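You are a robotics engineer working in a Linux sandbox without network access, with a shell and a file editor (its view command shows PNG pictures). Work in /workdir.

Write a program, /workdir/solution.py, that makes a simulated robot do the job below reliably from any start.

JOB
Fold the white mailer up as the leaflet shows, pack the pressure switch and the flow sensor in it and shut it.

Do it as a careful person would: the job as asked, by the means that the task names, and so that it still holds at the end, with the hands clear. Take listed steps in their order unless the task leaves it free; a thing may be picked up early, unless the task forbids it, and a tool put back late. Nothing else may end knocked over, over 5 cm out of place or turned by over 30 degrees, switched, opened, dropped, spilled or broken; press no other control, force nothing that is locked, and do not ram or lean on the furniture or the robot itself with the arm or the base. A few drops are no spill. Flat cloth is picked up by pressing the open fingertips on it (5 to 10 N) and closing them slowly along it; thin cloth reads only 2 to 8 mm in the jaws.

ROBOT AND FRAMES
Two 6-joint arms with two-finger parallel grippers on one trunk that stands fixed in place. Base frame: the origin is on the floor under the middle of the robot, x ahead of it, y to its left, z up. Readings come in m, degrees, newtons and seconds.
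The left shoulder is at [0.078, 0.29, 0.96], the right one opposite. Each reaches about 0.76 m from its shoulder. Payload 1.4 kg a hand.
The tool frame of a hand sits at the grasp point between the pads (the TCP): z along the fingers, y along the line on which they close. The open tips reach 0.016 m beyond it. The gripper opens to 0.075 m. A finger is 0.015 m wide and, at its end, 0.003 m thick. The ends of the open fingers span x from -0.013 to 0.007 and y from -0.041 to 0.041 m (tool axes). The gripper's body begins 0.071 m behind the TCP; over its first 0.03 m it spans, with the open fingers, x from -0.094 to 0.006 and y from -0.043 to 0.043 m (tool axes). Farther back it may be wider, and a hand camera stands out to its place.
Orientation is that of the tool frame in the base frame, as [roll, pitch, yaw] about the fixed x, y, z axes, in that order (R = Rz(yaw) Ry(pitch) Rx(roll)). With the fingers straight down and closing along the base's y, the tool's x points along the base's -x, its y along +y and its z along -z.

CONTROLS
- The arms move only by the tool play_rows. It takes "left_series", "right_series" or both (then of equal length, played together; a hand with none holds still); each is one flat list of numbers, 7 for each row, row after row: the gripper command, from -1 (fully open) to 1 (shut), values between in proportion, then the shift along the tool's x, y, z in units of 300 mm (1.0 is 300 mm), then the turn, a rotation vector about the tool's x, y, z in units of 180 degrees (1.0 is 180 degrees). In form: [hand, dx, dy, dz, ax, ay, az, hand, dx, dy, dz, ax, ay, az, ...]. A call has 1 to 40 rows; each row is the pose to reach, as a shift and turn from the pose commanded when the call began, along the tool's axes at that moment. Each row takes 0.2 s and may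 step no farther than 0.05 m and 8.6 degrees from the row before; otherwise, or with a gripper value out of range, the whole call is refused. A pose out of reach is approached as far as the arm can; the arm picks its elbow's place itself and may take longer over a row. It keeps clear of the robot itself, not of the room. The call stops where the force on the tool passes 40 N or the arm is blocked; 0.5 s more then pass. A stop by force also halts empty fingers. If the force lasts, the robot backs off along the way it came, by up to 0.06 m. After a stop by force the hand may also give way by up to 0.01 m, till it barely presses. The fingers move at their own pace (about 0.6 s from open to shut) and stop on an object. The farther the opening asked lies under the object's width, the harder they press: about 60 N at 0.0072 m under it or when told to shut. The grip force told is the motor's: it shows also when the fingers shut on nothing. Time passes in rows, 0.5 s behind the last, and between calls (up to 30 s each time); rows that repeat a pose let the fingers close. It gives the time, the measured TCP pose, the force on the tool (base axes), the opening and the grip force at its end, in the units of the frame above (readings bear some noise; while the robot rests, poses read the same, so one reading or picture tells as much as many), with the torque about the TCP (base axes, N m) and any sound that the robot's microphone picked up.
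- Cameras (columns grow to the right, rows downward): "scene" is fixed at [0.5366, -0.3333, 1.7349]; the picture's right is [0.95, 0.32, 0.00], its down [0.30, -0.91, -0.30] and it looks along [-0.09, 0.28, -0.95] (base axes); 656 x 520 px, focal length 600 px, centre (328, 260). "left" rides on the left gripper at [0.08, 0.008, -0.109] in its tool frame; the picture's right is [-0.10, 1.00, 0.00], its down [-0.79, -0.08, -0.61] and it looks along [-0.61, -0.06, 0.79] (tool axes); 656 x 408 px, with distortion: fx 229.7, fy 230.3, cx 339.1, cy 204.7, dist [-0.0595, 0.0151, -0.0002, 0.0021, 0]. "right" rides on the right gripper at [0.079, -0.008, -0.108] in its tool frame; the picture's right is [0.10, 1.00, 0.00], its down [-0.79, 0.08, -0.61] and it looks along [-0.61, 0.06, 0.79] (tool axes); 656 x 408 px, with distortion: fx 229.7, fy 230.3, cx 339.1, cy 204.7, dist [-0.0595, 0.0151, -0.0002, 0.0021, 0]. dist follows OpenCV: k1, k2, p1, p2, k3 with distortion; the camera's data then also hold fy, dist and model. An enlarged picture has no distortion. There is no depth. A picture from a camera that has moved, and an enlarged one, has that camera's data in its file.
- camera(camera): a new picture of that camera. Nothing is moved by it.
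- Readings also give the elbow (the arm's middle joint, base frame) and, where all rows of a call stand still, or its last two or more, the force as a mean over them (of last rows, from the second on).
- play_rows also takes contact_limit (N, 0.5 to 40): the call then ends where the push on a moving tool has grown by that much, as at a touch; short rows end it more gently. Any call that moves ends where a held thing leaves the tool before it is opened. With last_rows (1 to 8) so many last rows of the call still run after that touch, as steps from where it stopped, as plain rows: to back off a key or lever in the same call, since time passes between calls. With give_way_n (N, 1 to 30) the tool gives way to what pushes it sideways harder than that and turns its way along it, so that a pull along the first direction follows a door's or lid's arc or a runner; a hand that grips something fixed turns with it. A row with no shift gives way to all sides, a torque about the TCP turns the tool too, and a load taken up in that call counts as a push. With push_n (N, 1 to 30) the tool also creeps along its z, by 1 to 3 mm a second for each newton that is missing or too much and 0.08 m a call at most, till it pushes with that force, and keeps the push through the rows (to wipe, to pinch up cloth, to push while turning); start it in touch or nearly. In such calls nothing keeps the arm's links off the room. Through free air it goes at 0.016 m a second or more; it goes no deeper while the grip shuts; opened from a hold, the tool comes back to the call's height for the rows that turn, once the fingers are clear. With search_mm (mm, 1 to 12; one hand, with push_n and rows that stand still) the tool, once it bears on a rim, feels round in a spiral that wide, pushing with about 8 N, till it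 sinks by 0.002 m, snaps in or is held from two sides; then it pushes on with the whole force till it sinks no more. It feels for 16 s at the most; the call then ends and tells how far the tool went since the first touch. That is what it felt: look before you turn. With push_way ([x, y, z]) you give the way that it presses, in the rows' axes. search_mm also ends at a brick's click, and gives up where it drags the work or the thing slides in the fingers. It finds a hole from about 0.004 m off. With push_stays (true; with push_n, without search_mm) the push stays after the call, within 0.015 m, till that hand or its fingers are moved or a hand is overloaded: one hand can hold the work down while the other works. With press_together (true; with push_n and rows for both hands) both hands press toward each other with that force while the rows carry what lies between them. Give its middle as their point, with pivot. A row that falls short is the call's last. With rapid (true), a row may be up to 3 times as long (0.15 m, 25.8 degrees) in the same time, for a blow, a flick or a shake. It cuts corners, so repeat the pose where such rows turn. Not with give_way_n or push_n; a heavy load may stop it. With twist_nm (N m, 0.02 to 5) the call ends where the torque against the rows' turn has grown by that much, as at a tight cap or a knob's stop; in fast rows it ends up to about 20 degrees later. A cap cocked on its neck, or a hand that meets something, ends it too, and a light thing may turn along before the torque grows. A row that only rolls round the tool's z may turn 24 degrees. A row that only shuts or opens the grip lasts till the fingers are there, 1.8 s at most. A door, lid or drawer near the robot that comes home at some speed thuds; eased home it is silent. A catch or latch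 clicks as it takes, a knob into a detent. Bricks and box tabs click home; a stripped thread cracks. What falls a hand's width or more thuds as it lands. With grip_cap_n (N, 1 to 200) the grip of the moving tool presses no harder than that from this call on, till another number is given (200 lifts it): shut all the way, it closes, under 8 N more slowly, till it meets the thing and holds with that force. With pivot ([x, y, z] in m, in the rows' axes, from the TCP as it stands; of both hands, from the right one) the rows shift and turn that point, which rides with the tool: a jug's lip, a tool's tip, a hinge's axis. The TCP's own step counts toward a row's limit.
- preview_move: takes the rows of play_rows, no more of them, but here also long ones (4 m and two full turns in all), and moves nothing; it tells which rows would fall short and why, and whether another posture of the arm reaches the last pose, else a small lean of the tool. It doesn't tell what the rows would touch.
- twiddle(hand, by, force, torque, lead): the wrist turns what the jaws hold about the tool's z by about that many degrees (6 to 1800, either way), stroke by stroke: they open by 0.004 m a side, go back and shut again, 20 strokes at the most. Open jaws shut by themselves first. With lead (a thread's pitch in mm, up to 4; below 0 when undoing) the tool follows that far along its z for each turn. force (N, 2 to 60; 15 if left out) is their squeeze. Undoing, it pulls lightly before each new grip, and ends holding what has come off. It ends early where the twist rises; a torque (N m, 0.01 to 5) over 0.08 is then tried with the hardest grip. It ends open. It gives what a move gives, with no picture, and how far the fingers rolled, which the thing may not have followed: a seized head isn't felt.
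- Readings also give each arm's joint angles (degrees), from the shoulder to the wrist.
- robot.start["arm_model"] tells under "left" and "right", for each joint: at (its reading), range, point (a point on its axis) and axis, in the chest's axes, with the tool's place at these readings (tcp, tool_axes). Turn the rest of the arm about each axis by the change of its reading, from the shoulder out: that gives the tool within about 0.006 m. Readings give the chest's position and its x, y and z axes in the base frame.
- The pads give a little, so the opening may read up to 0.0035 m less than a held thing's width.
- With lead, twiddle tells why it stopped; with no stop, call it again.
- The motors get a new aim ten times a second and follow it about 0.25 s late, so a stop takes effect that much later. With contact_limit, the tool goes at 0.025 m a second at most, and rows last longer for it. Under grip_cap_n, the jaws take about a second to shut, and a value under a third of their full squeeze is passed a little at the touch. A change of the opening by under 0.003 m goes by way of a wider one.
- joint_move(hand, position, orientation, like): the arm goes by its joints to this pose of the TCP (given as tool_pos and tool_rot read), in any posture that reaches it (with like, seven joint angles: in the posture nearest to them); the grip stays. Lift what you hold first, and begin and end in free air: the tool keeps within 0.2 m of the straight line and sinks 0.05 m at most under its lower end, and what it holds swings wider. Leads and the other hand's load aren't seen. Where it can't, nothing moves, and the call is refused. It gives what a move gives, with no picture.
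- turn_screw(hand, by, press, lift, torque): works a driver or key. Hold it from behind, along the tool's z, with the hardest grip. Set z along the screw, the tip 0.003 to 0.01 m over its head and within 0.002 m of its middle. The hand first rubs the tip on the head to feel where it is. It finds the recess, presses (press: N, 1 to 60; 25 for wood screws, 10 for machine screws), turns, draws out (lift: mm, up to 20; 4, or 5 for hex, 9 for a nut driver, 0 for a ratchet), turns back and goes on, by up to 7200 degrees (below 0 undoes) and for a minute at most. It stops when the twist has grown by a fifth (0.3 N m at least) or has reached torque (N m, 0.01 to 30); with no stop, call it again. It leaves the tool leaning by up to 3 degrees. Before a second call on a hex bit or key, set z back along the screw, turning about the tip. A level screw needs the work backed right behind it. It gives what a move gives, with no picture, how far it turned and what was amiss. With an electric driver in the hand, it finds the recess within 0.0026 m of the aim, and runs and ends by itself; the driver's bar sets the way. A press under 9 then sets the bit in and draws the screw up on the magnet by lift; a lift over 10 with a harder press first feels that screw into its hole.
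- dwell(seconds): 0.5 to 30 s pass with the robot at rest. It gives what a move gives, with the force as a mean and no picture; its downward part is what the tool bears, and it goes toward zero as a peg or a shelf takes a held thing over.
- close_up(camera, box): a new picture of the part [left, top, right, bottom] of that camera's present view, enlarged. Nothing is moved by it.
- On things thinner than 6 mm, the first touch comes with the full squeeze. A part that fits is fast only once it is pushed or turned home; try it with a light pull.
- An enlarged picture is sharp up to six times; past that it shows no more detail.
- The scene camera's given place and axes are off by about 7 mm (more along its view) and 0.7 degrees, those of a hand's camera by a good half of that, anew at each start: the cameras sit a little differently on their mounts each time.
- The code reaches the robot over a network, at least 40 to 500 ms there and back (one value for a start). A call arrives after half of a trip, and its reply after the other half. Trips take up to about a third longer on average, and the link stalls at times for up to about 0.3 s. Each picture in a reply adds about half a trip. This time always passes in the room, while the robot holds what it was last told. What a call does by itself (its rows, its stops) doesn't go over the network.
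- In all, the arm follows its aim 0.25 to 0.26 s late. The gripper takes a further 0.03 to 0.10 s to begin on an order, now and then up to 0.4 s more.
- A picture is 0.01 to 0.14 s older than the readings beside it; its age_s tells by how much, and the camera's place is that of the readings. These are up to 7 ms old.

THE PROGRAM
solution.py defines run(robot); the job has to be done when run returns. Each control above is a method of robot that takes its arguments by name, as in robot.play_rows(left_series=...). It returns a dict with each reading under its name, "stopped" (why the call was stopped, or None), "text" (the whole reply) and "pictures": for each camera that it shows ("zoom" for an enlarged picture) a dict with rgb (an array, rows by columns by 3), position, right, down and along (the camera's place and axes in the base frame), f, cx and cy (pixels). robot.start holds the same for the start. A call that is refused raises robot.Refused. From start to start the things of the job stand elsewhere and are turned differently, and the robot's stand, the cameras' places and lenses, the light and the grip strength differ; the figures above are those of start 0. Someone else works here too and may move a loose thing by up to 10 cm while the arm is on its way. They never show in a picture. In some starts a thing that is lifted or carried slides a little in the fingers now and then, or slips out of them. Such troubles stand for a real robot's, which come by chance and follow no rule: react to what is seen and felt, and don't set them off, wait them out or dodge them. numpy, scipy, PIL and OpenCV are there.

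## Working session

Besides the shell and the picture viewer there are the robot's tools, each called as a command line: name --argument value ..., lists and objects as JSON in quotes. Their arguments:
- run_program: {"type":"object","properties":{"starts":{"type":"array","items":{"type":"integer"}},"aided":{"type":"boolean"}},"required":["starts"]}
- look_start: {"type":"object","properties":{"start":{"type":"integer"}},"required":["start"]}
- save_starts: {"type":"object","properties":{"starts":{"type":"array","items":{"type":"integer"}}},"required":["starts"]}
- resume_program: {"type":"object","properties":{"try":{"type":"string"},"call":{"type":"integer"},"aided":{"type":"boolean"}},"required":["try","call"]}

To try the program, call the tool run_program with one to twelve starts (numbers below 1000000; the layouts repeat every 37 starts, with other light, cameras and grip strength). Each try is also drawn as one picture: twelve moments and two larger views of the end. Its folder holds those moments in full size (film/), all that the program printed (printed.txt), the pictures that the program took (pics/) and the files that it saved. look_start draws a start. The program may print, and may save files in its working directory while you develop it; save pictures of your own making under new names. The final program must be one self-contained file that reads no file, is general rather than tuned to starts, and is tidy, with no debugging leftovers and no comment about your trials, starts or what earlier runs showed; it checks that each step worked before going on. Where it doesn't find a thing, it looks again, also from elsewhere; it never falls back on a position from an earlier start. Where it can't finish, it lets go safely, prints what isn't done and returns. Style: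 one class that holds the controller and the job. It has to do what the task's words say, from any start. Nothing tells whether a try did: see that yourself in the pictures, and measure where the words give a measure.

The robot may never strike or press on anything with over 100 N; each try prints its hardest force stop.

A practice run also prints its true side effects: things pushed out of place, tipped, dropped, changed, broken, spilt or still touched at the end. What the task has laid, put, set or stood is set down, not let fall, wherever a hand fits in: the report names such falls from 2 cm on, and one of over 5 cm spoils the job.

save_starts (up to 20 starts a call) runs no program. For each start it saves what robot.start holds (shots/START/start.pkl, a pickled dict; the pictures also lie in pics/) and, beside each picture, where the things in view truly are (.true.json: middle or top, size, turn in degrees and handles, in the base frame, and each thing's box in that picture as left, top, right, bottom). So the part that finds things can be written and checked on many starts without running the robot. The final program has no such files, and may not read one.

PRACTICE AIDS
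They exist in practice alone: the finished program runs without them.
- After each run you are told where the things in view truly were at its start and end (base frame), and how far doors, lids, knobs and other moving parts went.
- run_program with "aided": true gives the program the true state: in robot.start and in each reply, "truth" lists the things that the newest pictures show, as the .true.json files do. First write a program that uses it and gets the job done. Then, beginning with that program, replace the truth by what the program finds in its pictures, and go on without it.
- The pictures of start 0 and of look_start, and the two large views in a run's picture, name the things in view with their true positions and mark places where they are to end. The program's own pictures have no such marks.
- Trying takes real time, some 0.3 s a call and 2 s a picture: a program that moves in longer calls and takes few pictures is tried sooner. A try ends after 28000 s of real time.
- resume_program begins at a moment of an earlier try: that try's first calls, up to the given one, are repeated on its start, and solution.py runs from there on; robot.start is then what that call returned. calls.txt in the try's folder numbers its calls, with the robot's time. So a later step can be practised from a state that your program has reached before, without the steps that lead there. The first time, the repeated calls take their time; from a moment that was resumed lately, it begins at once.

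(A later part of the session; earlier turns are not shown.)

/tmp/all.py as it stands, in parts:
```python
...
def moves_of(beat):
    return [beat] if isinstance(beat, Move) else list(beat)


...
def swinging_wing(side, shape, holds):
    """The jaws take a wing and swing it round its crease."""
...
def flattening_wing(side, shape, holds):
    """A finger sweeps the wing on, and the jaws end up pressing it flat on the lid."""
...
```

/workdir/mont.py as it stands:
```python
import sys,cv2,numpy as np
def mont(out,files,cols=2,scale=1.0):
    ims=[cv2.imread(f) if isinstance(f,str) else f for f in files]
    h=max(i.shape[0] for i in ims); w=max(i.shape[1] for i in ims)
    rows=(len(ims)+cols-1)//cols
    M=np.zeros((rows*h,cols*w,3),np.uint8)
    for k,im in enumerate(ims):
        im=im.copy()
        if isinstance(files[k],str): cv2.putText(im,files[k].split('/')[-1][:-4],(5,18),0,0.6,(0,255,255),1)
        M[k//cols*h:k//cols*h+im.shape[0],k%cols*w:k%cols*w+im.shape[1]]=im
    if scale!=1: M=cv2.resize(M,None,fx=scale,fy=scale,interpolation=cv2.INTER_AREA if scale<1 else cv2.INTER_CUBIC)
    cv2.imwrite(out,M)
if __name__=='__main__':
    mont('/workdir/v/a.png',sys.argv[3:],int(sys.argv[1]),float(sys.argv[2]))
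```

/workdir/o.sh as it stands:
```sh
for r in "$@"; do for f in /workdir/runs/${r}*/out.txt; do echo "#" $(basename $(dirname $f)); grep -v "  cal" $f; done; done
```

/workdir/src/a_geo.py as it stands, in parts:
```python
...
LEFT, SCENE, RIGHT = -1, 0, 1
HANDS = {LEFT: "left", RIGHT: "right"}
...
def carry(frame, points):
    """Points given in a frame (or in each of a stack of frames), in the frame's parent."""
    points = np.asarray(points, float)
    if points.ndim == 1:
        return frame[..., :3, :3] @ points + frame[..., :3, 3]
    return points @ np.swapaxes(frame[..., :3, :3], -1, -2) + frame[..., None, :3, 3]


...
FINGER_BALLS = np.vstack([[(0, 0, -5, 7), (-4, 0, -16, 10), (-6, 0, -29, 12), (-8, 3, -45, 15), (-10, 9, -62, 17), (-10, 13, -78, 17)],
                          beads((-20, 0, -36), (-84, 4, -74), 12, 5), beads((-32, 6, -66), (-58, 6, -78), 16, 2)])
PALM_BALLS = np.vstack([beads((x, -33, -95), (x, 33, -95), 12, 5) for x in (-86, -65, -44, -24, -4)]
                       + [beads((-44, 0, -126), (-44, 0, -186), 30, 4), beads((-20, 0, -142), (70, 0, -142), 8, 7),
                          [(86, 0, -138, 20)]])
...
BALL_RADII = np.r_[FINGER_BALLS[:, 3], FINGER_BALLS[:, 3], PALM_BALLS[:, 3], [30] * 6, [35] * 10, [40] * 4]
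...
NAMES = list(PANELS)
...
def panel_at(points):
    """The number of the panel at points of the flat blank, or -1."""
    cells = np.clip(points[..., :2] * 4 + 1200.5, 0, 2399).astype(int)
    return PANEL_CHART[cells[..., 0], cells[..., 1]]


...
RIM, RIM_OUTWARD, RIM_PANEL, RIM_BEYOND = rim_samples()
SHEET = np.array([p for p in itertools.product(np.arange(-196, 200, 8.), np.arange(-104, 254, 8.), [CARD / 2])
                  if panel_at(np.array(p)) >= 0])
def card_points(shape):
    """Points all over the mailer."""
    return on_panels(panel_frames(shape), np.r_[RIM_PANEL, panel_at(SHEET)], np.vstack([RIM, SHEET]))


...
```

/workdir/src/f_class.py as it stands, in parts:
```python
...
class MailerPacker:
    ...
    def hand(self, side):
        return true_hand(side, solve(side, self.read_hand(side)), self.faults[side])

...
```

```bash
cd /workdir && for s in 1 31 4; do echo "#### $s"; sh o.sh 111_start$s | awk '/== 13/{c++} c==1' | cut -c1-230 | tail -n 22; done
```

```text
#### 1
== 11 pack the second item t=511 cpu=95
284 approach: box(-1, -1, 1, 0) LOOK 0.85/590
285 pack_next: R(24 -2 80)+1-2+0 o27.0 F2
286 pack_next: R(24 -7 95)+0-0-2 o36.7 F2
== 12 fold the tuck over t=537 cpu=101
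291 approach: box(-2, -4, 1, 0) LOOK 0.87/616
292 take: R(80 0 32)-0-1-0 o8.8 F0 box(-4, -4, 1, 0)
   station 500,4,-70 4.4 from 484,-21,-102
   MOVED 293 pres [ 3. 17.  1.]
   MOVED 293 flow [28. 25.  0.]
293 carry_for: R(80 0 32)+0-1+0 o8.8 F3 box(-3, -2, 0, 0)
296 approach: box(-4, 0, 1, 0) LOOK 0.86/604
297 take: L(-56 62 109)-0-0+1 o2.0 F3
298 leave: R(81 -58 75)-1+1-0 o31.8 F3 back?
   station 390,172,-78 0.8 from 499,3,-71
   MOVED 300 pres [-103.  167.    0.]
   MOVED 300 flow [-108.  164.    1.]
300 carry_for: L(-56 62 109)+2+1+1 o2.0 F2 box(2, 0, 1, 1)
303 approach: box(2, -2, 1, 1) LOOK 0.87/479
   MOVED 304 pres [30.  3.  2.]
304 fold_tuck: L(-56 62 109)+0+3-3 o2.2 F3 R(108 45 180)-0+1-0 o30.2 F1 box(-1, 4, 0, 2) lid=-3 tuck=45
306 fold_tuck: box(1, -1, 0, 2) LOOK 0.81/588
#### 31
   MOVED 290 flow [-1. -5.  1.]
290 fold_wing: L(-52 64 92)+1+1+0 o5.3 F3 R(57 67 92)-2-2+4 o4.6 F6 box(1, 0, 0, 1) wingL=172 tuck=10 front?
291 fold_wings: L(-52 35 84)-1-1+1 o5.3 F5 R(52 35 84)-2-3+3 o4.9 F4 box(-4, 1, 0, 0) lid=43 front? back?
   MOVED 292 flow [ 3.  4. -1.]
292 fold_wings: R(125 14 121)+1+3-1 o26.2 F3 box(-2, 3, 1, 0) back=85 wingR=103 front?
   station 450,76,-90 1.8 from 408,83,-84
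   MOVED 294 pres [ 45. -13.   0.]
   MOVED 294 flow [ 38. -14.   2.]
294 carry_for: L(-52 35 84)+1-0+1 o5.3 F3 box(3, 2, 2, 1)
297 approach: box(3, -1, -1, 1) LOOK 0.75/511 front~91(88) tuck~34(11)
298 shut_lid: L(-51 35 84)+2-2-0 o5.3 F6 R(17 -9 116)+4+2-2 o37.8 F3 box(2, -2, -2, 0) front?
299 shut_lid: L(-51 24 71)+2-4-0 o5.3 F4 R(17 -19 77)+4+1-2 o43.4 F1 box(2, -1, -2, 0) lid=65 tuck=2 back?
   MOVED 300 pres [13.  3. -1.]
   MOVED 300 flow [14.  3. -2.]
300 shut_lid: L(-111 2 107)+0+1+1 o18.2 F2 R(17 -15 100)-0+2+1 o57.4 F3 box(0, 12, -1, 0) front=82 lid=52 wingL=103 tuck=-21 back?
310 inspect: box(411, -227, -115, 24) lid=-16 tuck=-2 front? LOOK 0.11/68* front~91 lid~91(-16) tuck~90(-2) wingL~95(103) wingR~95(103)
310 do_job: L(-315 -203 188)+3-0+3 o0.0 F2 R(451 -229 189)+3+4-1 o2.4 F3 front? SNAG the mailer could not be made out ['shut_lid', 'inspect', 'make_out']
318 inspect: box(419, -228, -115, 30) back=82 lid=-23 front? LOOK 0.16/104* front~91 lid~91(-23) tuck~90(-2) wingL~95(103) wingR~95(103)
326 inspect: box(421, -230, -115, 32) front? LOOK 0.09/46* front~91 lid~91(-24) tuck~90(-2) wingL~95(103) wingR~95(103)
334 inspect: box(420, -230, -115, 33) lid=-25 front? LOOK 0.12/75* front~91 lid~91(-25) tuck~90(-2) wingL~95(103) wingR~95(103)
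342 inspect: box(423, -230, -115, 33) front? LOOK 0.10/59* front~91 lid~91(-25) tuck~90(-2) wingL~95(103) wingR~95(103)
== end t=762 cpu=159
#### 4
   station 400,76,-82 1.9 from 323,181,-70
   MOVED 332 pres [  79. -104.    0.]
   MOVED 332 flow [  70. -102.    0.]
332 carry_for: R(52 64 92)-2-1+3 o4.6 F0 box(-11, 0, -2, 1)
335 approach: box(1, 3, 1, 1) front? LOOK 0.85/453 wingR~176(172)
337 fold_wing: L(-52 64 92)-0+1-1 o4.8 F3 R(58 69 92)-1-2+2 o4.6 F3 box(3, 2, 1, 1) wingL=172 front?
338 fold_wings: L(-52 35 84)-2-0-1 o4.8 F6 R(52 35 84)-1-2+1 o4.8 F6 box(-3, 4, 0, 0) lid=41 front? back?
339 fold_wings: R(125 13 121)-1+1+0 o26.3 F2 box(-1, 6, 1, 1) back=87 tuck=46 wingR=103 front?
   station 440,124,-86 1.8 from 397,86,-85
   MOVED 341 pres [43. 33.  1.]
   MOVED 341 flow [43. 33.  2.]
341 carry_for: L(-52 35 84)+1-2+1 o4.8 F5 box(5, 3, 2, 2)
344 approach: box(4, 0, 1, 2) LOOK 0.85/566
345 shut_lid: L(-52 33 84)+1-1-1 o4.8 F3 R(17 -12 116)+3-0+2 o37.9 F5 box(1, 0, 0, 0) tuck=108
   MOVED 346 pres [ 3.  6. -2.]
   MOVED 346 flow [ 5.  6. -3.]
346 shut_lid: L(-52 22 71)+0-2-1 o4.6 F4 R(17 -22 74)+1+1+1 o44.2 F3 box(-1, 3, 2, 0) lid=67 tuck=114 back?
   MOVED 347 pres [5. 2. 0.]
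   MOVED 347 flow [6. 1. 0.]
347 shut_lid: L(-112 -2 105)-0+1-0 o17.6 F2 R(17 -20 98)-1+0+1 o57.7 F5 box(-1, 9, 3, 0) lid=92 tuck=88 wingL=103 inL=97 back?
356 inspect: box(-1, 0, 0, 0) back=91 LOOK 0.88/951 wingL~94(103) wingR~97(103)
== end t=724 cpu=108
```

```bash
cd /workdir && for s in 1 31 4 14 17; do echo "#### $s"; sh o.sh 111_start$s | awk '/^== 12/{c++} c>=1' | grep -v MOVED | cut -c1-200 | grep -v "inspect" | head -n 32 | grep -E "tuck|SNAG|shut_lid" ; done
```

```text
#### 1
== 12 fold the tuck over t=582 cpu=103
357 fold_tuck: L(-56 60 109)+0+6-1 o2.2 F2 R(108 43 180)+0+1-1 o30.5 F3 box(-3, 9, -1, 3) lid=-3 tuck=49
359 fold_tuck: box(1, 0, -1, 3) LOOK 0.83/557
361 carry_for: L(-51 52 109)+0+3+0 o2.2 F4 box(0, -3, -1, 2) tuck=46
366 fold_wing: L(-53 54 109)-1+3-0 o2.2 F4 R(52 56 93)-0-1+4 o4.6 F5 box(-2, 0, 0, 2) back=88 tuck=26 wingR=172 front?
367 leave: L(-115 60 152)+1-1+0 o32.1 F2 box(-4, 2, -2, 1) tuck=32 front?
376 fold_wings: R(125 3 117)+1+2+1 o25.9 F4 box(-3, 4, 2, 0) back=90 tuck=10 wingR=103 front?
381 approach: box(2, -1, 0, 0) LOOK 0.83/459 tuck~32(10)
382 shut_lid: L(-45 24 83)+0-2-1 o5.1 F6 R(17 -19 108)+3+2+0 o38.9 F3 box(2, -1, -1, 0)
383 shut_lid: L(-45 15 68)+1-2+0 o5.1 F4 R(17 -24 69)+2-1-0 o45.9 F2 box(2, 0, 0, 0) lid=67 tuck=-5
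384 shut_lid: L(-106 -10 101)+0-1+0 o18.1 F2 R(17 -25 96)-0+1-1 o58.3 F2 box(2, 9, 2, 0) front=82 lid=56 tuck=-22 wingL=103 back?
#### 31
== 12 fold the tuck over t=516 cpu=93
275 fold_tuck: L(-56 66 109)+1+3-1 o2.1 F3 R(108 52 180)+0+1+0 o29.4 F3 box(-3, 4, -1, 2) back=82 lid=-3 tuck=45 front?
277 fold_tuck: box(0, 4, -1, 2) front? LOOK 0.78/564 front~92
282 fold_wing: L(-52 63 109)-3+5-1 o2.1 F7 R(52 64 92)-0-1+6 o4.9 F8 box(-3, 2, -1, 2) tuck=26 wingR=172 front?
283 leave: L(-114 71 151)+2-0+0 o32.2 F4 box(-4, 4, -3, 0) tuck=34 front?
290 fold_wing: L(-52 64 92)+1+1+0 o5.3 F3 R(57 67 92)-2-2+4 o4.6 F6 box(1, 0, 0, 1) wingL=172 tuck=10 front?
297 approach: box(3, -1, -1, 1) LOOK 0.75/511 front~91(88) tuck~34(11)
298 shut_lid: L(-51 35 84)+2-2-0 o5.3 F6 R(17 -9 116)+4+2-2 o37.8 F3 box(2, -2, -2, 0) front?
299 shut_lid: L(-51 24 71)+2-4-0 o5.3 F4 R(17 -19 77)+4+1-2 o43.4 F1 box(2, -1, -2, 0) lid=65 tuck=2 back?
300 shut_lid: L(-111 2 107)+0+1+1 o18.2 F2 R(17 -15 100)-0+2+1 o57.4 F3 box(0, 12, -1, 0) front=82 lid=52 wingL=103 tuck=-21 back?
#### 4
== 12 fold the tuck over t=572 cpu=95
320 fold_tuck: L(-56 67 109)+1+3+0 o2.2 F5 R(108 53 180)-0+1-0 o30.2 F4 box(-1, 1, -1, 3) back=83 lid=-0 tuck=54 front?
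322 fold_tuck: box(2, 2, 0, 3) front? LOOK 0.77/507
329 fold_wing: L(-58 64 109)+0+4+1 o2.2 F5 R(52 64 92)-1-1+3 o4.8 F7 box(-3, 2, 0, 1) tuck=49 wingR=172 front?
339 fold_wings: R(125 13 121)-1+1+0 o26.3 F2 box(-1, 6, 1, 1) back=87 tuck=46 wingR=103 front?
345 shut_lid: L(-52 33 84)+1-1-1 o4.8 F3 R(17 -12 116)+3-0+2 o37.9 F5 box(1, 0, 0, 0) tuck=108
346 shut_lid: L(-52 22 71)+0-2-1 o4.6 F4 R(17 -22 74)+1+1+1 o44.2 F3 box(-1, 3, 2, 0) lid=67 tuck=114 back?
347 shut_lid: L(-112 -2 105)-0+1-0 o17.6 F2 R(17 -20 98)-1+0+1 o57.7 F5 box(-1, 9, 3, 0) lid=92 tuck=88 wingL=103 inL=97 back?
#### 14
== 12 fold the tuck over t=537 cpu=101
304 fold_tuck: L(-56 62 109)+0+3-3 o2.2 F3 R(108 45 180)-0+1-0 o30.2 F1 box(-1, 4, 0, 2) lid=-3 tuck=45
306 fold_tuck: box(1, -1, 0, 2) LOOK 0.81/588
311 fold_wing: L(-55 54 109)-2+4-2 o2.2 F4 R(52 57 93)-2+1+5 o6.5 F4 box(-2, -4, 2, 1) back=85 tuck=17 wingR=172 front?
312 leave: L(-117 60 152)+1+0+1 o32.3 F3 box(-3, -1, -1, 0) lid=-1 tuck=33
327 shut_lid: L(-49 28 84)-0-0-1 o4.7 F3 R(17 -14 111)+3-1+2 o40.0 F8 box(1, 1, 2, 0) tuck=102
328 shut_lid: L(-49 19 70)+1-0+1 o4.7 F3 R(17 -21 74)+3+1+0 o45.5 F4 box(2, 2, 3, 0) lid=68 tuck=111 back?
329 shut_lid: L(-110 -4 105)+0+1-0 o17.7 F2 R(17 -19 99)-1-0-1 o58.3 F2 box(5, 3, 3, 0) wingL=103 lid=94 tuck=86 back?
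#### 17
== 12 fold the tuck over t=668 cpu=106
338 fold_tuck: L(-56 61 109)+2+2+1 o2.2 F3 R(108 47 180)-0+1-1 o30.4 F2 box(0, -2, -1, 4) lid=-3 tuck=53
340 fold_tuck: box(3, -1, -1, 4) LOOK 0.78/591 lid~-7(-3)
345 fold_wing: L(-57 59 109)+2+4+2 o2.2 F6 R(52 60 93)+1-1+2 o4.6 F7 box(-2, -3, -1, 4) back=87 tuck=44 wingR=172 front?
355 fold_wings: R(125 6 118)+0+0-0 o26.0 F3 box(0, 3, 2, 0) back=89 tuck=39 wingR=103 front?
361 shut_lid: L(-53 28 83)+1-0-1 o4.8 F3 R(17 -17 110)+3-1+3 o39.6 F9 box(0, 1, 0, 0) tuck=98
362 shut_lid: L(-53 18 69)-1+0-1 o4.8 F5 R(17 -24 70)-0+2+2 o44.4 F3 box(-3, 6, 3, 0) lid=68 tuck=107 back?
363 shut_lid: L(-114 -7 102)-1+0+1 o17.6 F2 R(17 -24 96)-1-0-1 o57.9 F2 box(-1, 8, 2, 0) lid=92 tuck=88 wingL=103 back?
```

```bash
cd /workdir && cat src/a_geo.py | sed -n 1,336p
```

```text
"""Folds the white mailer, packs the pressure switch and the flow sensor in it and shuts it.

Lengths are in mm and angles in degrees. The world frame is the robot's base frame raised to the bench top.
The mailer's frame lies on the bench under the middle of its floor: u to its right, v toward its lid, z up.
"""
import contextlib
import itertools
import re
from collections import namedtuple
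from functools import partial

import cv2
import numpy as np
from scipy.ndimage import gaussian_filter1d, map_coordinates
from scipy.optimize import least_squares
from scipy.spatial import ConvexHull, cKDTree
from scipy.spatial.transform import Rotation

inv, norm = np.linalg.inv, np.linalg.norm
X, Y, Z = np.eye(3)
LEFT, SCENE, RIGHT = -1, 0, 1
HANDS = {LEFT: "left", RIGHT: "right"}
CAMERAS = {**HANDS, SCENE: "scene"}


# ---------------------------------------------------------------- poses

def cos(degrees):
    return np.cos(np.radians(degrees))


def sin(degrees):
    return np.sin(np.radians(degrees))


def atan(y, x):
    return np.degrees(np.arctan2(y, x))


def wrap(degrees):
    return (degrees + 180) % 360 - 180


def unit(v):
    v = np.asarray(v, float)
    return v / np.maximum(norm(v, axis=-1, keepdims=True), 1e-12)


def pose(position=(0, 0, 0), rotation=np.eye(3)):
    position, rotation = np.asarray(position), np.asarray(rotation)
    out = np.zeros(np.broadcast_shapes(position.shape[:-1], rotation.shape[:-2]) + (4, 4))
    out[..., :3, :3], out[..., :3, 3], out[..., 3, 3] = rotation, position, 1
    return out


def turn(axis, degrees, about=(0, 0, 0)):
    """The motion that turns round an axis through a point; degrees may be an array."""
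    a, b, c = axis
    cross = np.array([[0, -c, b], [c, 0, -a], [-b, a, 0]])
    degrees = np.asarray(degrees, float)[..., None, None]
    rotation = np.eye(3) + sin(degrees) * cross + (1 - cos(degrees)) * (cross @ cross)
    return pose(about - rotation @ about, rotation)


def lying(x, y, yaw):
    return pose((x, y, 0)) @ turn(Z, yaw)


def yaw_of(frame):
    return atan(frame[1, 0], frame[0, 0])


def nudge(six):
    """A small motion from three shifts and a rotation vector."""
    return pose(six[:3], Rotation.from_rotvec(six[3:6], degrees=True).as_matrix())


def carry(frame, points):
    """Points given in a frame (or in each of a stack of frames), in the frame's parent."""
    points = np.asarray(points, float)
    if points.ndim == 1:
        return frame[..., :3, :3] @ points + frame[..., :3, 3]
    return points @ np.swapaxes(frame[..., :3, :3], -1, -2) + frame[..., None, :3, 3]


def aim(tip, along, camera_side):
    """The hand's pose with its fingertips at a point, its fingers along a direction and its camera to one side."""
    z = unit(along)
    x = unit(camera_side - z * (z @ camera_side))
    return pose(tip, np.column_stack([x, np.cross(z, x), z]))


def leaning(heading, lean):
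    """The direction that leans from straight down toward a heading."""
    return np.array([cos(heading) * sin(lean), sin(heading) * sin(lean), -cos(lean)])


def apart(a, b):
    """Distance and angle between poses."""
    trace = (a[..., :3, :3] * b[..., :3, :3]).sum((-1, -2))
    return norm(a[..., :3, 3] - b[..., :3, 3], axis=-1), np.degrees(np.arccos(np.clip((trace - 1) / 2, -1, 1)))


def between(a, b, shares):
    shares = np.asarray(shares)[:, None]
    twist = Rotation.from_matrix(a[:3, :3].T @ b[:3, :3]).as_rotvec()
    return pose(a[:3, 3] + shares * (b[:3, 3] - a[:3, 3]), a[:3, :3] @ Rotation.from_rotvec(shares * twist).as_matrix())


# ---------------------------------------------------------------- the arms
# A hand's pose is that of its tool frame moved out to the fingertips.

BENCH = 740.0
TIP = 16.0
JAWS = 75.0
SHOULDER_X, SHOULDER_Y, SHOULDER_Z = 60.0, 300.0, 960.0 - BENCH
UPPER_ARM, FOREARM, FOREARM_RISE, WRIST, PALM, PALM_OFFSET = 264.0, 245.0, 60.0, 74.0, 166.3 + TIP, 43.9
JOINT_RANGE = np.array([[-148, 173], [-88, 118], [2, 175], [-88, 88], [2, 178], [-118, 118]], float)
JOINT_ZERO = np.array([0, 0, 90, 0, 90, 0], float)
JOINT_STIFFNESS = np.array([330, 330, 330, 15, 16, 11]) * 1e3 * np.pi / 180
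PARKED = np.array([-25, -15, 125, 60, 90, 0], float)


def chain(side, joints):
    """The hand's pose, and a point and the direction of each joint's axis, for one or many sets of joint angles."""
    top = SHOULDER_Z + UPPER_ARM + FOREARM_RISE
    points = np.array([[0, 0, SHOULDER_Z], [20, 0, SHOULDER_Z], [20, 0, SHOULDER_Z + UPPER_ARM], [20 + FOREARM, 0, top],
                       [20 + FOREARM + WRIST, 0, top], [55 + FOREARM + WRIST, 0, top]]) + (SHOULDER_X, -side * SHOULDER_Y, 0)
    axes = np.array([side * Z, Y, Y, Y, -side * Z, side * X])
    link, moved_points, moved_axes = np.eye(4), [], []
    for point, axis, angle in zip(points, axes, np.moveaxis(joints - JOINT_ZERO, -1, 0)):
        link = link @ turn(axis, angle, point)
        moved_points.append(carry(link, point))
        moved_axes.append(link[..., :3, :3] @ axis)
    hand = link @ pose(points[4] + (PALM, 0, -PALM_OFFSET), np.column_stack([-Z, Y, X]))
    return hand, np.stack(moved_points, -2), np.stack(moved_axes, -2)


def solve(side, hand):
    """Joint angles for one or many poses of the hand. Out of reach, the elbow's angle falls below its range."""
    wrist = carry(hand, (-PALM_OFFSET, 0, -PALM)) - (SHOULDER_X, -side * SHOULDER_Y, SHOULDER_Z)
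    pan = atan(wrist[..., 1], wrist[..., 0])
    local = turn(Z, -pan) @ hand
    pitch = atan(-local[..., 2, 2], local[..., 0, 2])
    swing = np.degrees(np.arcsin(np.clip(local[..., 1, 2], -1, 1)))
    roll = atan(local[..., 1, 0], local[..., 1, 1])
    out = norm(wrist[..., :2], axis=-1) - 20 - WRIST * cos(pitch)
    up = wrist[..., 2] + WRIST * sin(pitch)
    lower = np.hypot(FOREARM, FOREARM_RISE)
    stretch = (out ** 2 + up ** 2 - UPPER_ARM ** 2 - lower ** 2) / (2 * UPPER_ARM * lower)
    bend = np.degrees(np.arccos(np.clip(stretch, -1, 1)))
    shoulder = atan(out, up) - atan(lower * sin(bend), UPPER_ARM + lower * cos(bend))
    elbow = bend + atan(FOREARM_RISE, FOREARM)
    return np.stack([side * pan, shoulder, np.where(stretch < 1, elbow, 100 * (1 - stretch)),
                     wrap(pitch - shoulder - elbow + 90), 90 - side * swing, side * roll], -1)


# What the readings don't tell of an arm: six joint offsets, its camera's seat (shift, turn) and its shoulder's shift.
# Of the scene camera: its seat.
ARM_SPREAD = np.array([.4, .5, .5, 3.5, 3.5, 3.5, 3, 3, 8, .3, .3, .3, 9, 9, 10])
FAULT_SPREAD = {LEFT: ARM_SPREAD, RIGHT: ARM_SPREAD, SCENE: np.array([7, 7, 15, .6, .6, .6])}
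SHOULDER_PITCH = 1.2


def sag(side, joints):
    """How far the joints stand beyond their readings under the weight of the wrist and the hand."""
    hand, points, axes = chain(side, joints)
    masses = np.stack([points[..., 4, :], points[..., 5, :], carry(hand, (-44, 0, -111))], -2)
    levers = np.einsum("m,...jmi->...ji", (0.47, 0.4, 0.7), masses[..., None, :, :] - points[..., None, :])
    moments = (np.cross(levers, -9.81e-3 * Z) * axes).sum(-1)
    return moments * (0, 0, 0, 0.48, 1.25, 0) + (0, SHOULDER_PITCH, 0, 0, 0, 0)


def shoulder_seat(faults):
    return pose(faults[12:]) @ turn(Y, -SHOULDER_PITCH, (SHOULDER_X, 0, SHOULDER_Z - 41))


def true_hand(side, joints, faults):
    """Where the hand is when its joints read so."""
    return shoulder_seat(faults) @ chain(side, joints + faults[:6] + sag(side, joints))[0]


def true_joints(side, hand, faults):
    """What the joints read when the hand is there."""
    joints = solve(side, inv(shoulder_seat(faults)) @ hand) - faults[:6]
    return joints - sag(side, joints - sag(side, joints))


def strain(side, joints, pushes):
    """How far the soft joints must be led on for the fingertips to exert these forces and moments (N, N mm)."""
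    hand, points, axes = chain(side, joints)
    levers = np.concatenate([np.cross(axes, hand[..., None, :3, 3] - points), axes], -1)
    return (levers @ pushes[..., None])[..., 0] / JOINT_STIFFNESS


def beads(a, b, radius, count):
    return np.column_stack([np.linspace(a, b, count), np.full(count, radius)])


FINGER_BALLS = np.vstack([[(0, 0, -5, 7), (-4, 0, -16, 10), (-6, 0, -29, 12), (-8, 3, -45, 15), (-10, 9, -62, 17), (-10, 13, -78, 17)],
                          beads((-20, 0, -36), (-84, 4, -74), 12, 5), beads((-32, 6, -66), (-58, 6, -78), 16, 2)])
PALM_BALLS = np.vstack([beads((x, -33, -95), (x, 33, -95), 12, 5) for x in (-86, -65, -44, -24, -4)]
                       + [beads((-44, 0, -126), (-44, 0, -186), 30, 4), beads((-20, 0, -142), (70, 0, -142), 8, 7),
                          [(86, 0, -138, 20)]])
FINGERS = 2 * len(FINGER_BALLS)
BALL_RADII = np.r_[FINGER_BALLS[:, 3], FINGER_BALLS[:, 3], PALM_BALLS[:, 3], [30] * 6, [35] * 10, [40] * 4]
SHY_RADII = np.r_[BALL_RADII[:-20], [40] * 20]  # The robot keeps its wrists farther from each other than from the room.


def hull(side, joints, opening=0):
    """Middles of the balls (of BALL_RADII) that stand for an arm's bulk; the fingers come first."""
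    hand, points, axes = chain(side, joints)
    shoulder, elbow, wrist, swivel = (points[..., i, :] for i in (1, 2, 3, 4))
    motor, across = -side * axes[..., 4, :], axes[..., 3, :]
    rods = ((swivel + 30 * motor, swivel + 75 * motor, 3), (swivel + 50 * motor, wrist, 3),
            (wrist - 15 * across, wrist + 15 * across, 2), (wrist, elbow, 8), ((shoulder + elbow) / 2, elbow, 4))
    finger = FINGER_BALLS[:, :3] + np.asarray(opening)[..., None, None] / 2 * Y
    return np.concatenate([carry(hand, part) for part in (finger, finger * (1, -1, 1), PALM_BALLS[:, :3])]
                          + [np.linspace(a, b, n, axis=-2) for a, b, n in rods], -2)


def joint_room(joints):
    """Degrees left to the nearest end of each joint's range. Of a nearly straight elbow, each mm of reach that is left counts as 0.7 degrees."""
    room = np.minimum(joints - JOINT_RANGE[:, 0], JOINT_RANGE[:, 1] - joints) - (0, 0, 10, 0, 10, 0)
    bend = joints[..., 2] - atan(FOREARM_RISE, FOREARM)
    room[..., 2] = np.minimum(room[..., 2], np.where(bend > 0, 0.7 * (UPPER_ARM + FOREARM) * (1 - cos(bend / 2)), bend / 3))
    return room


# ---------------------------------------------------------------- the mailer
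# A shape is a dict: where the floor lies (the keys of PLACE) and each panel's angle at its crease. What is left out is 0.

Panel = namedtuple("Panel", "parent hinge axis outline")
CARD = 3.0


def cut_panels():
    """The blank as it lies flat. Panels that come in pairs are named (kind, side)."""
    def both(half):
        return half + [(-u, v) for u, v in half[::-1] if u]

    ear = [(80, 54.7), (123, 54.7), (126.8, 58.8), (126.8, 88.6), (102, 103.2), (80, 104.8)]
    cut = {"floor": (None, (0, 0), X, both([(83.3, -51.5), (83.3, 51.5)])),
           "front": ("floor", (0, -51.5), -X, both([(0, -95.6), (5.5, -97), (9.3, -101), (10.9, -106.6), (80, -106.6), (80, -51.5)])),
           "back": ("floor", (0, 51.5), X, both([(80, 51.5), (80, 106.6)])),
           "lid": ("back", (0, 106.6), X, both([(72.1, 106.6), (72.1, 206.1)])),
           "tuck": ("lid", (0, 206.1), X, both([(67, 206.1), (67, 235), (65.5, 242.3), (61.3, 248.5), (55, 252.7), (48, 254.2)]))}
    for side in HANDS:
        pairs = {"front ear": ("front", [(u, -v) for u, v in ear[::-1]]),
                 "back ear": ("back", ear),
                 "outer": ("floor", [(83.3, -51.5), (88, -53.1), (138.4, -53.1), (138.4, 53.1), (88, 53.1), (83.3, 51.5)]),
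                 "top": (("outer", side), [(138.4, -49), (145.1, -48.7), (145.1, 48.7), (138.4, 49)]),
                 "inner": (("top", side), [(145.1, -48.7), (197.3, -45.8), (197.3, -9.8), (200.3, -7.8), (200.3, 7.8),
                                           (197.3, 9.8), (197.3, 45.8), (145.1, 48.7)]),
                 "wing": ("lid", [(72.1, 108.8), (79, 110), (87, 114), (95, 120.5), (103, 129.5), (110, 139.5),
                                  (117.3, 151.3), (117.3, 183.3), (72.1, 199)])}
        for kind, (parent, outline) in pairs.items():
            cut[kind, side] = (parent, (side * outline[0][0], 0), -side * Y, [(side * u, v) for u, v in outline][::side])
    return {name: Panel(parent, np.r_[hinge, CARD / 2], axis, np.column_stack([outline, np.full(len(outline), CARD / 2)]))
            for name, (parent, hinge, axis, outline) in cut.items()}


PANELS = cut_panels()
NAMES = list(PANELS)
PLACE = ("x", "y", "yaw", "z", "tip", "roll")


def folded(name, shape):
    """The motion that takes a panel from the flat blank to where the creases' angles put it."""
    panel = PANELS[name]
    if panel.parent is None:
        return np.eye(4)
    return folded(panel.parent, shape) @ turn(panel.axis, shape.get(name, 0), panel.hinge)


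def floor_frame(shape):
    x, y, yaw, z, tip, roll = (shape.get(key, 0) for key in PLACE)
    return pose(z * Z) @ lying(x, y, yaw) @ turn(X, tip, PANELS["back"].hinge) @ turn(Y, roll)


def panel_frames(shape):
    frames = {"floor": floor_frame(shape)}
    for name in NAMES[1:]:
        parent, hinge, axis, _ = PANELS[name]
        frames[name] = frames[parent] @ turn(axis, shape[name], hinge) if shape.get(name) else frames[parent]
    return np.array(list(frames.values()))


def on_panels(frames, panels, points, is_point=1):
    """Points (or directions) of the flat blank, each moved with the panel of that number."""
    return np.einsum("nij,nj->ni", frames[panels, :3, :3], points) + is_point * frames[panels, :3, 3]


def panel_chart():
    chart = np.full((2400, 2400), -1, np.int16)
    for number, panel in enumerate(PANELS.values()):
        cv2.fillPoly(chart, [np.round(panel.outline[:, 1::-1] * 4 + 1200).astype(np.int32)], number)
    return chart


PANEL_CHART = panel_chart()


def panel_at(points):
    """The number of the panel at points of the flat blank, or -1."""
    cells = np.clip(points[..., :2] * 4 + 1200.5, 0, 2399).astype(int)
    return PANEL_CHART[cells[..., 0], cells[..., 1]]


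def rim_samples(step=5.0):
    """Points along all cuts and creases: place, outward direction, panel, and the panel beyond the crease or -1."""
    samples = []
    for number, panel in enumerate(PANELS.values()):
        for a, b in zip(panel.outline, np.roll(panel.outline, -1, 0)):
            count, outward = int(round(norm(b - a) / step)), np.cross(unit(b - a), Z)
            for point in a + np.outer(np.arange(count) + 0.5, b - a) / count:
                beyond = panel_at(point + 0.6 * outward)
                if beyond < number:
                    samples.append((point, outward, number, beyond))
    return [np.array(column) for column in zip(*samples)]


RIM, RIM_OUTWARD, RIM_PANEL, RIM_BEYOND = rim_samples()
SHEET = np.array([p for p in itertools.product(np.arange(-196, 200, 8.), np.arange(-104, 254, 8.), [CARD / 2])
                  if panel_at(np.array(p)) >= 0])


def card_points(shape):
    """Points all over the mailer."""
    return on_panels(panel_frames(shape), np.r_[RIM_PANEL, panel_at(SHEET)], np.vstack([RIM, SHEET]))


def outline_points(shape, spacing):
    """Some points along the mailer's cuts and creases, in its own frame."""
    points = on_panels(panel_frames({**shape, "x": 0, "y": 0, "yaw": 0}), RIM_PANEL, RIM)
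    return points[np.unique(np.round(points / spacing), axis=0, return_index=True)[1]]
```

```bash
cd /workdir && sed -n 1,135p src/d_acts.py; grep -n "def clear" -A22 dev/tools.py
```

```text
# ---------------------------------------------------------------- what the hands do, in the mailer's frame
# An act is a list of beats. A beat is one hand's move, or a tuple of moves that both hands make together,
# or a dict of the angles that creases have come to, or the share of its way that the mailer is taken by the moves that follow.

Move = namedtuple("Move", "side hand opening force moment", defaults=(0, 0 * Z, 0 * Z))


def moves_of(beat):
    return [beat] if isinstance(beat, Move) else list(beat)


def placed(frame, move):
    return Move(move.side, frame @ move.hand, move.opening, frame[:3, :3] @ move.force, frame[:3, :3] @ move.moment)


def led(move, motion=np.eye(4), press=0):
    """A hold carried along with a motion, pressing down with so many newtons."""
    return Move(move.side, motion @ move.hand, move.opening, -press * Z)


def backed(move, distance, opening):
    return Move(move.side, move.hand @ pose(-distance * Z), opening)


def braced(hold, pusher, press):
    """A hold that sets itself against most of the other hand's level push."""
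    force = -0.7 * pusher.force * (1, 1, 0)
    return hold._replace(force=force - press * Z, moment=np.cross((pusher.hand - hold.hand)[:3, 3], force))


def taking(hold, distance=75, opening=38):
    """Open jaws come on to the card and shut; close to the bench they open less."""
    opening = np.clip(2 * (hold.hand[2, 3] - 9) / (abs(hold.hand[2, 1]) + 0.01), 22, opening)
    return [backed(hold, distance, opening), backed(hold, 0, opening), backed(hold, 0, 0)]


def leaving(hold, distance=75, opening=32):
    return taking(hold, distance, opening)[::-1]


def in_panel(name, shape, spot, along, camera_side, ahead=0):
    """A hand that lies in a panel's plane, so that its jaws close on the card."""
    return folded(name, shape) @ aim((*spot, CARD / 2 + ahead), (*along, 0), (*camera_side, 0))


def off_panel(name, shape, spot, behind):
    """A point behind a panel, on the side that ends up outside."""
    return carry(folded(name, shape), (*spot, CARD / 2 - behind))


def refold(name, shape, **angles):
    """The motion of a panel when some creases change to these angles."""
    return folded(name, {**shape, **angles}) @ inv(folded(name, shape))


def viewpoint(side, target, heading, lean, distance, roll=0):
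    """A shut hand whose camera looks at a point, past the fingers."""
    ray = leaning(heading, lean)
    eye = aim(target - distance * ray, ray, leaning(heading, lean - 90)) @ turn(Z, roll) @ turn(Y, 17)
    return Move(side, eye @ pose((-80, 0, 125)))


def outward(side, point):
    """The heading from a shoulder to a point."""
    return atan(point[1] + side * SHOULDER_Y, point[0] - SHOULDER_X)


SPOTS = np.array([(-115, 0), (115, 0), (0, -20), (0, 165), (-170, 0), (170, 0), (-55, 130), (55, 130)])


def sliding(start, goal, spots):
    """Two fingertips press on the flat blank and drag it from one place to another."""
    def fingers(share, height, press=0, drag=0):
        here, onward = frames_at(start + np.outer((share, share + 0.01), goal - start))
        moves = []
        for side, spot in zip(HANDS, spots):
            tip, next_tip = (carry(frame, (*spot, CARD + height)) for frame in (here, onward))
            heading, reach = outward(side, tip), norm(tip[:2] - (SHOULDER_X, -side * SHOULDER_Y))
            hand = aim(tip, leaning(heading, np.interp(reach, (180, 300, 420, 620), (-14, 0, 6, 42))), leaning(heading, -90))
            moves.append(placed(inv(here), Move(side, hand, 0, drag * unit(next_tip - tip) - press * Z)))
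        return [float(share), tuple(moves)]

    drag = [beat for share in (*np.linspace(0, 1, 9), 1) for beat in fingers(share, 0, 13, 7)]
    return fingers(0, 45) + fingers(0, 4) + fingers(0, 0) + fingers(0, 0, 13) + drag + fingers(1, 0, 13) + fingers(1, 1) + fingers(1, 80)


def prying(tilt, opening, press, height=CARD, shut=False):
    """The left hand stands with one finger on the floor; the other one is at the front wall's edge."""
    inner = pose((-35, -44 + 0.4 * (opening - 63), height)) @ turn(X, -tilt) @ aim(0 * Z, -Z, -X)
    return Move(LEFT, inner @ pose(-(opening / 2 + 2) * Y), 0 if shut else opening, -press * Z)


PRY_DOWN = [prying(-3, 72, 0, 50), prying(-3, 72, 0, 8), prying(-3, 72, 13), prying(-3, 63, 13), prying(-3, 63, 18), prying(-3, 63, 18)]
PRY_UP = [prying(-3, 63, 22, shut=True)] + [prying(tilt, 63, 22, shut=True) for tilt in (1, 5, 10, 15, 19)]
PRY_OFF = [prying(19, 75, 8), prying(19, 75, 0), prying(19, 75, 0, 60)]


def front_pusher(angle, radius=44, behind=5, force=0, lean=55):
    tip = off_panel("front", {"front": angle}, (30, -51.5 - radius), behind)
    return Move(RIGHT, aim(tip, leaning(105, lean), -X), 0, force * np.array([0, sin(angle), cos(angle)]))


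UNDER_FRONT = [front_pusher(18, 88), front_pusher(0, 70, -4, lean=50), front_pusher(0, 44, -4, lean=51), front_pusher(22, 42)]


def pinning(spot, heading, press):
    """The left hand comes down and presses on the card."""
    def finger(height, press=0):
        return Move(LEFT, aim((*spot, CARD + 3) - height * leaning(heading, 22), leaning(heading, 30), -X), 0, -press * Z)

    return [finger(70), finger(25), finger(4), finger(0), finger(0, 3), finger(0, 12), finger(0, press), finger(0, press)]


def floor_raised(angle):
    return turn(X, -angle, PANELS["back"].hinge)


def floor_lifter(angle):
    move = front_pusher(14, np.interp(angle, (15, 55), (42, 30)), 4)
    return move._replace(hand=pose(carry(floor_raised(angle), move.hand[:3, 3]), move.hand[:3, :3]))


PIN_BACK, PIN_FLOOR = pinning((0, 92), -50, 12), pinning((22, 20), 0, 18)
RAISE_FLOOR = [beat for angle in (5, 15, 25, 40, 55, 70, 82, 92, 92, 75, 60, 45, 30, 18, 8)
               for beat in ({"back": angle, "tip": -angle}, floor_lifter(angle))] + [{"back": 38, "tip": 0, "front": 30}]
LAY_FLOOR = [led(PIN_FLOOR[-1], pose(carry(floor_raised(angle), (0, 20, 7)) - (0, 20, CARD + 2))) for angle in (90, 65, 45, 30, 15, 0)] + PIN_FLOOR[-5:]
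RAISE_FRONT = [(pusher, PIN_FLOOR[-1]._replace(force=PIN_FLOOR[-1].force - pusher.force * Y)) for angle in (*np.linspace(30, 136, 8), 144, 149, 149)
               for pusher in [front_pusher(angle, force=np.interp(angle, (30, 55, 85), (0, 2, 3)))]]
OFF_FRONT = [(front_pusher(120), PIN_FLOOR[-1])] + [front_pusher(angle) for angle in (100, 80, 60)] + [front_pusher(60, 80, 15), {"front": 71}]
FIRST_FOLDS = [{}] + PRY_DOWN + UNDER_FRONT[:2] + PRY_UP + UNDER_FRONT[2:] + PRY_OFF + PIN_BACK + RAISE_FLOOR + LAY_FLOOR + RAISE_FRONT + OFF_FRONT


def front_hold(side, shape):
58:def clear(act,shape,name=''):
59-    """least room of palm/camera balls from the card and bench, and of fingers from the bench"""
60-    shape=dict(shape); o=[]
61-    for i,b in enumerate(act):
62-        if isinstance(b,dict): shape.update(b)
63-        elif not isinstance(b,float):
64-            T=cKDTree(card_points(shape))
65-            for m in moves_of(b):
66-                B=carry(m.hand,PALM_BALLS[:,:3]); d=T.query(B)[0]-PALM_BALLS[:,3]-1.5; f=FINGER_BALLS[:,:3]+m.opening/2*Y; f=carry(m.hand,np.vstack([f[1:],f[1:]*(1,-1,1)]))
67-                o.append((d.min(),(B[:,2]-PALM_BALLS[:,3]).min(),(f[:,2]-np.tile(FINGER_BALLS[1:,3],2)).min(),i))
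68-    o=np.array(o); print(name,*[f'{n} {o[:,k].min():.0f}@{o[o[:,k].argmin(),3]:.0f}' for k,n in enumerate(('card','bench','fingers'))])
69-def state(run,key):
70-    st=pickle.loads(pickle.load(open(glob.glob('/workdir/runs/'+run+('' if '_' in run else '_*')+'/marks.pkl')[0],'rb'))[key])[1]
71-    p=MailerPacker.__new__(MailerPacker); p.__dict__.update(st); p.moves={k:Move(*v) for k,v in p.moves.items()}; p.things={k:Block(*v) for k,v in p.things.items()}; return p
```

```bash
cd /workdir && sed -n 135,175p src/d_acts.py; sh o.sh 111_start31 | awk '/^== 12/{c++} c>=1' | grep -v MOVED | cut -c1-200 | head -n 16; grep -n "" runs/111_start31/calls.txt | sed -n 276,300p | cut -c1-140; ls runs/111_start31/pics | tail -n 50 | tr '\n' ' '
```

```text
def front_hold(side, shape):
    return Move(side, in_panel("front", shape, (side * 45, -81.5), (0, 1), (-1, 0)))


def slant_front_hold(side, shape):
    return Move(side, in_panel("front", shape, (side * 42, -80), (-side * sin(28), cos(28)), (side, 0)))


def lid_hold(side, shape):
    return Move(side, in_panel("lid", shape, (side * 56, 160), (-side * cos(35), -sin(35)), (0, -1)))


def ear_hold(side, shape):
    return Move(side, in_panel(("back ear", side), shape, (side * 99, 87), (-side * cos(40), -sin(40)), (0, -1)))


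def wall_hold(side, _):
    return Move(side, aim((side * 80, 0, 32), leaning(90, 55), -Y))


def raising_back(angle):
    """Folds the back wall far over by its left ear, taking the mailer along to where the arm can do so."""
    def hold(back, press):
        return led(ear_hold(LEFT, {"back": back}), press=press)

    act = []
    for share in np.linspace(0, 1, 7)[1:]:
        back = angle + share * (100 - angle)
        act += [share, {"back": back}, hold(back, 2)]
    return act + [hold(back, 3) for back in (115, 130, 144, 144, 125, 105, 78)] + [{"back": 70}]


def carrying(hold):
    return [beat for share in np.linspace(0, 1, 7)[1:] for beat in (share, {}, led(hold))]


def steadying(side, back):
    """The hand on the lid stands the back wall at an angle and presses down along it."""
    return lid_hold(side, {"back": back})._replace(force=-8 * np.array([0, cos(back), sin(back)]) - 0.05 * (back - 70) * Y)


== 12 fold the tuck over t=516 cpu=93
263 approach: box(-1, -3, 0, 0) LOOK 0.87/684
264 take: L(-80 0 32)-1+0+1 o8.8 F2 box(2, -3, 0, 0)
   station 480,-8,-82 3.7 from 494,-10,-111
265 carry_for: L(-80 0 32)+0+3+2 o8.8 F2 box(0, 2, 0, 1)
266 leave: L(-80 -61 75)+2+0+0 o31.8 F3 box(0, 1, 0, 0)
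269 approach: box(-1, -1, -1, 0) LOOK 0.86/741
270 take: L(-56 66 109)+1+0+2 o2.1 F1
   station 370,172,-78 1.3 from 482,-9,-81
271 carry_for: L(-56 66 109)+2+2+2 o2.1 F3 box(3, 3, 0, 1)
274 approach: box(4, 1, 0, 1) LOOK 0.86/494 front~92(88)
275 fold_tuck: L(-56 66 109)+1+3-1 o2.1 F3 R(108 52 180)+0+1+0 o29.4 F3 box(-3, 4, -1, 2) back=82 lid=-3 tuck=45 front?
277 fold_tuck: box(0, 4, -1, 2) front? LOOK 0.78/564 front~92
== 13 fold the wings in and shut the lid t=563 cpu=101
280 approach: box(2, 0, -1, 2) front? LOOK 0.80/649 front~92
282 fold_wing: L(-52 63 109)-3+5-1 o2.1 F7 R(52 64 92)-0-1+6 o4.9 F8 box(-3, 2, -1, 2) tuck=26 wingR=172 front?
276:276 563.5 s camera
277:277 563.7 s close_up
278:278 566.7 s play_rows
279:279 566.9 s camera
280:280 567.0 s close_up
281:281 577.5 s play_rows
282:282 584.2 s play_rows
283:283 586.6 s play_rows
284:284 592.2 s play_rows
285:285 595.3 s play_rows
286:286 599.4 s play_rows
287:287 599.5 s camera
288:288 599.7 s close_up
289:289 609.8 s play_rows
290:290 617.9 s play_rows
291:291 621.4 s play_rows
292:292 623.9 s play_rows
293:293 631.6 s play_rows
294:294 633.4 s play_rows
295:295 637.5 s play_rows
296:296 637.6 s camera
297:297 637.8 s close_up
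298:298 641.0 s play_rows
299:299 644.0 s play_rows
300:300 651.3 s play_rows
320_zoom.json 320_zoom.png 328_left.json 328_left.png 329_zoom.json 329_zoom.png 338_right.json 338_right.png 339_zoom.json 339_zoom.png 347_left.json 347_left.png 350_right.json 350_right.png 352_zoom.json 352_zoom.png 353_scene.json 353_scene.png 355_left.json 355_left.png 358_right.json 358_right.png 360_zoom.json 360_zoom.png 361_scene.json 361_scene.png 363_left.json 363_left.png 366_right.json 366_right.png 368_zoom.json 368_zoom.png 369_scene.json 369_scene.png 371_left.json 371_left.png 374_right.json 374_right.png 376_zoom.json 376_zoom.png 377_scene.json 377_scene.png 379_left.json 379_left.png 382_right.json 382_right.png 384_zoom.json 384_zoom.png 385_scene.json 385_scene.png 
```

```bash
cd /workdir && cat > /tmp/t.py <<'E'
exec(open('dev/tools.py').read())
sh={'front':88,'back':86,'lid':-3,'tuck':50}
for s in HANDS: sh.update({('outer',s):90,('top',s):82,('inner',s):98,('front ear',s):89,('back ear',s):89})
P=np.vstack([RIM,SHEET]); K=np.r_[RIM_PANEL,panel_at(SHEET)]
def near(act,name):
    T=cKDTree(card_points(sh)[K==NAMES.index('tuck')])
    for i,b in enumerate(act):
        if isinstance(b,(dict,float)): continue
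        m=moves_of(b)[0]
        f=FINGER_BALLS[:,:3]+m.opening/2*Y
        B=carry(m.hand,np.vstack([f,f*(1,-1,1),PALM_BALLS[:,:3]])); d=T.query(B)[0]-BALL_RADII[:len(B)]-1.5
        j=d.argmin(); print(name,i,'%.0f'%d[j],np.vstack([f,f*(1,-1,1),PALM_BALLS[:,:3]])[j].round(), m.hand[:3,3].round(), round(m.opening))
near(swinging_wing(RIGHT,sh,[]),'swing'); near(flattening_wing(RIGHT,sh,[]),'flat')
E
python3 /tmp/t.py; python3 mont.py 3 0.7 runs/111_start31/pics/{320_zoom,328_left,329_zoom,338_right,339_zoom}.png
```

```text
swing 0 95 [ 0. 19. -5.] [161.  64. 126.] 38
swing 1 41 [-52.  21. -55.] [92. 60. 96.] 38
swing 2 39 [-36.   1. -46.] [92. 60. 96.] 0
swing 3 39 [-36.   1. -46.] [92. 60. 96.] 0
swing 4 38 [-52.   2. -55.] [91. 55. 96.] 0
swing 5 34 [-52.   2. -55.] [89. 50. 97.] 0
swing 6 29 [-52.   2. -55.] [86. 46. 97.] 0
swing 7 22 [-68.   3. -64.] [82. 43. 98.] 0
swing 8 14 [-68.   3. -64.] [77. 41. 98.] 0
swing 9 7 [-68.   3. -64.] [72. 40. 98.] 0
swing 10 14 [-68.   3. -64.] [77. 41. 98.] 0
swing 11 22 [-68.   3. -64.] [82. 43. 98.] 0
swing 12 27 [-52.   2. -55.] [85. 45. 97.] 0
swing 13 23 [-68.  14. -64.] [85. 45. 97.] 22
swing 14 65 [-36.  12. -46.] [116.  14. 122.] 22
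flat 0 72 [  0. -18.  -5.] [135.  51. 121.] 36
flat 1 57 [-36.  22. -46.] [118.  66. 109.] 42
flat 2 34 [-52.  24. -55.] [95. 66. 98.] 43
flat 3 26 [-52.  27. -55.] [87. 62. 98.] 50
flat 4 17 [-52.  29. -55.] [77. 58. 99.] 54
flat 5 8 [-52.  29. -55.] [67. 57. 98.] 54
flat 6 -0 [-52.  27. -55.] [57. 57. 96.] 50
flat 7 -7 [-52.  24. -55.] [49. 59. 94.] 43
flat 8 -10 [-52.  19. -55.] [44. 63. 92.] 34
flat 9 -11 [-52.  14. -55.] [50. 65. 91.] 24
flat 10 -6 [-52.   2. -55.] [52. 58. 93.] 0
flat 11 -6 [-52.   2. -55.] [52. 58. 93.] 0
flat 12 -6 [-52.   2. -55.] [52. 58. 93.] 0
```

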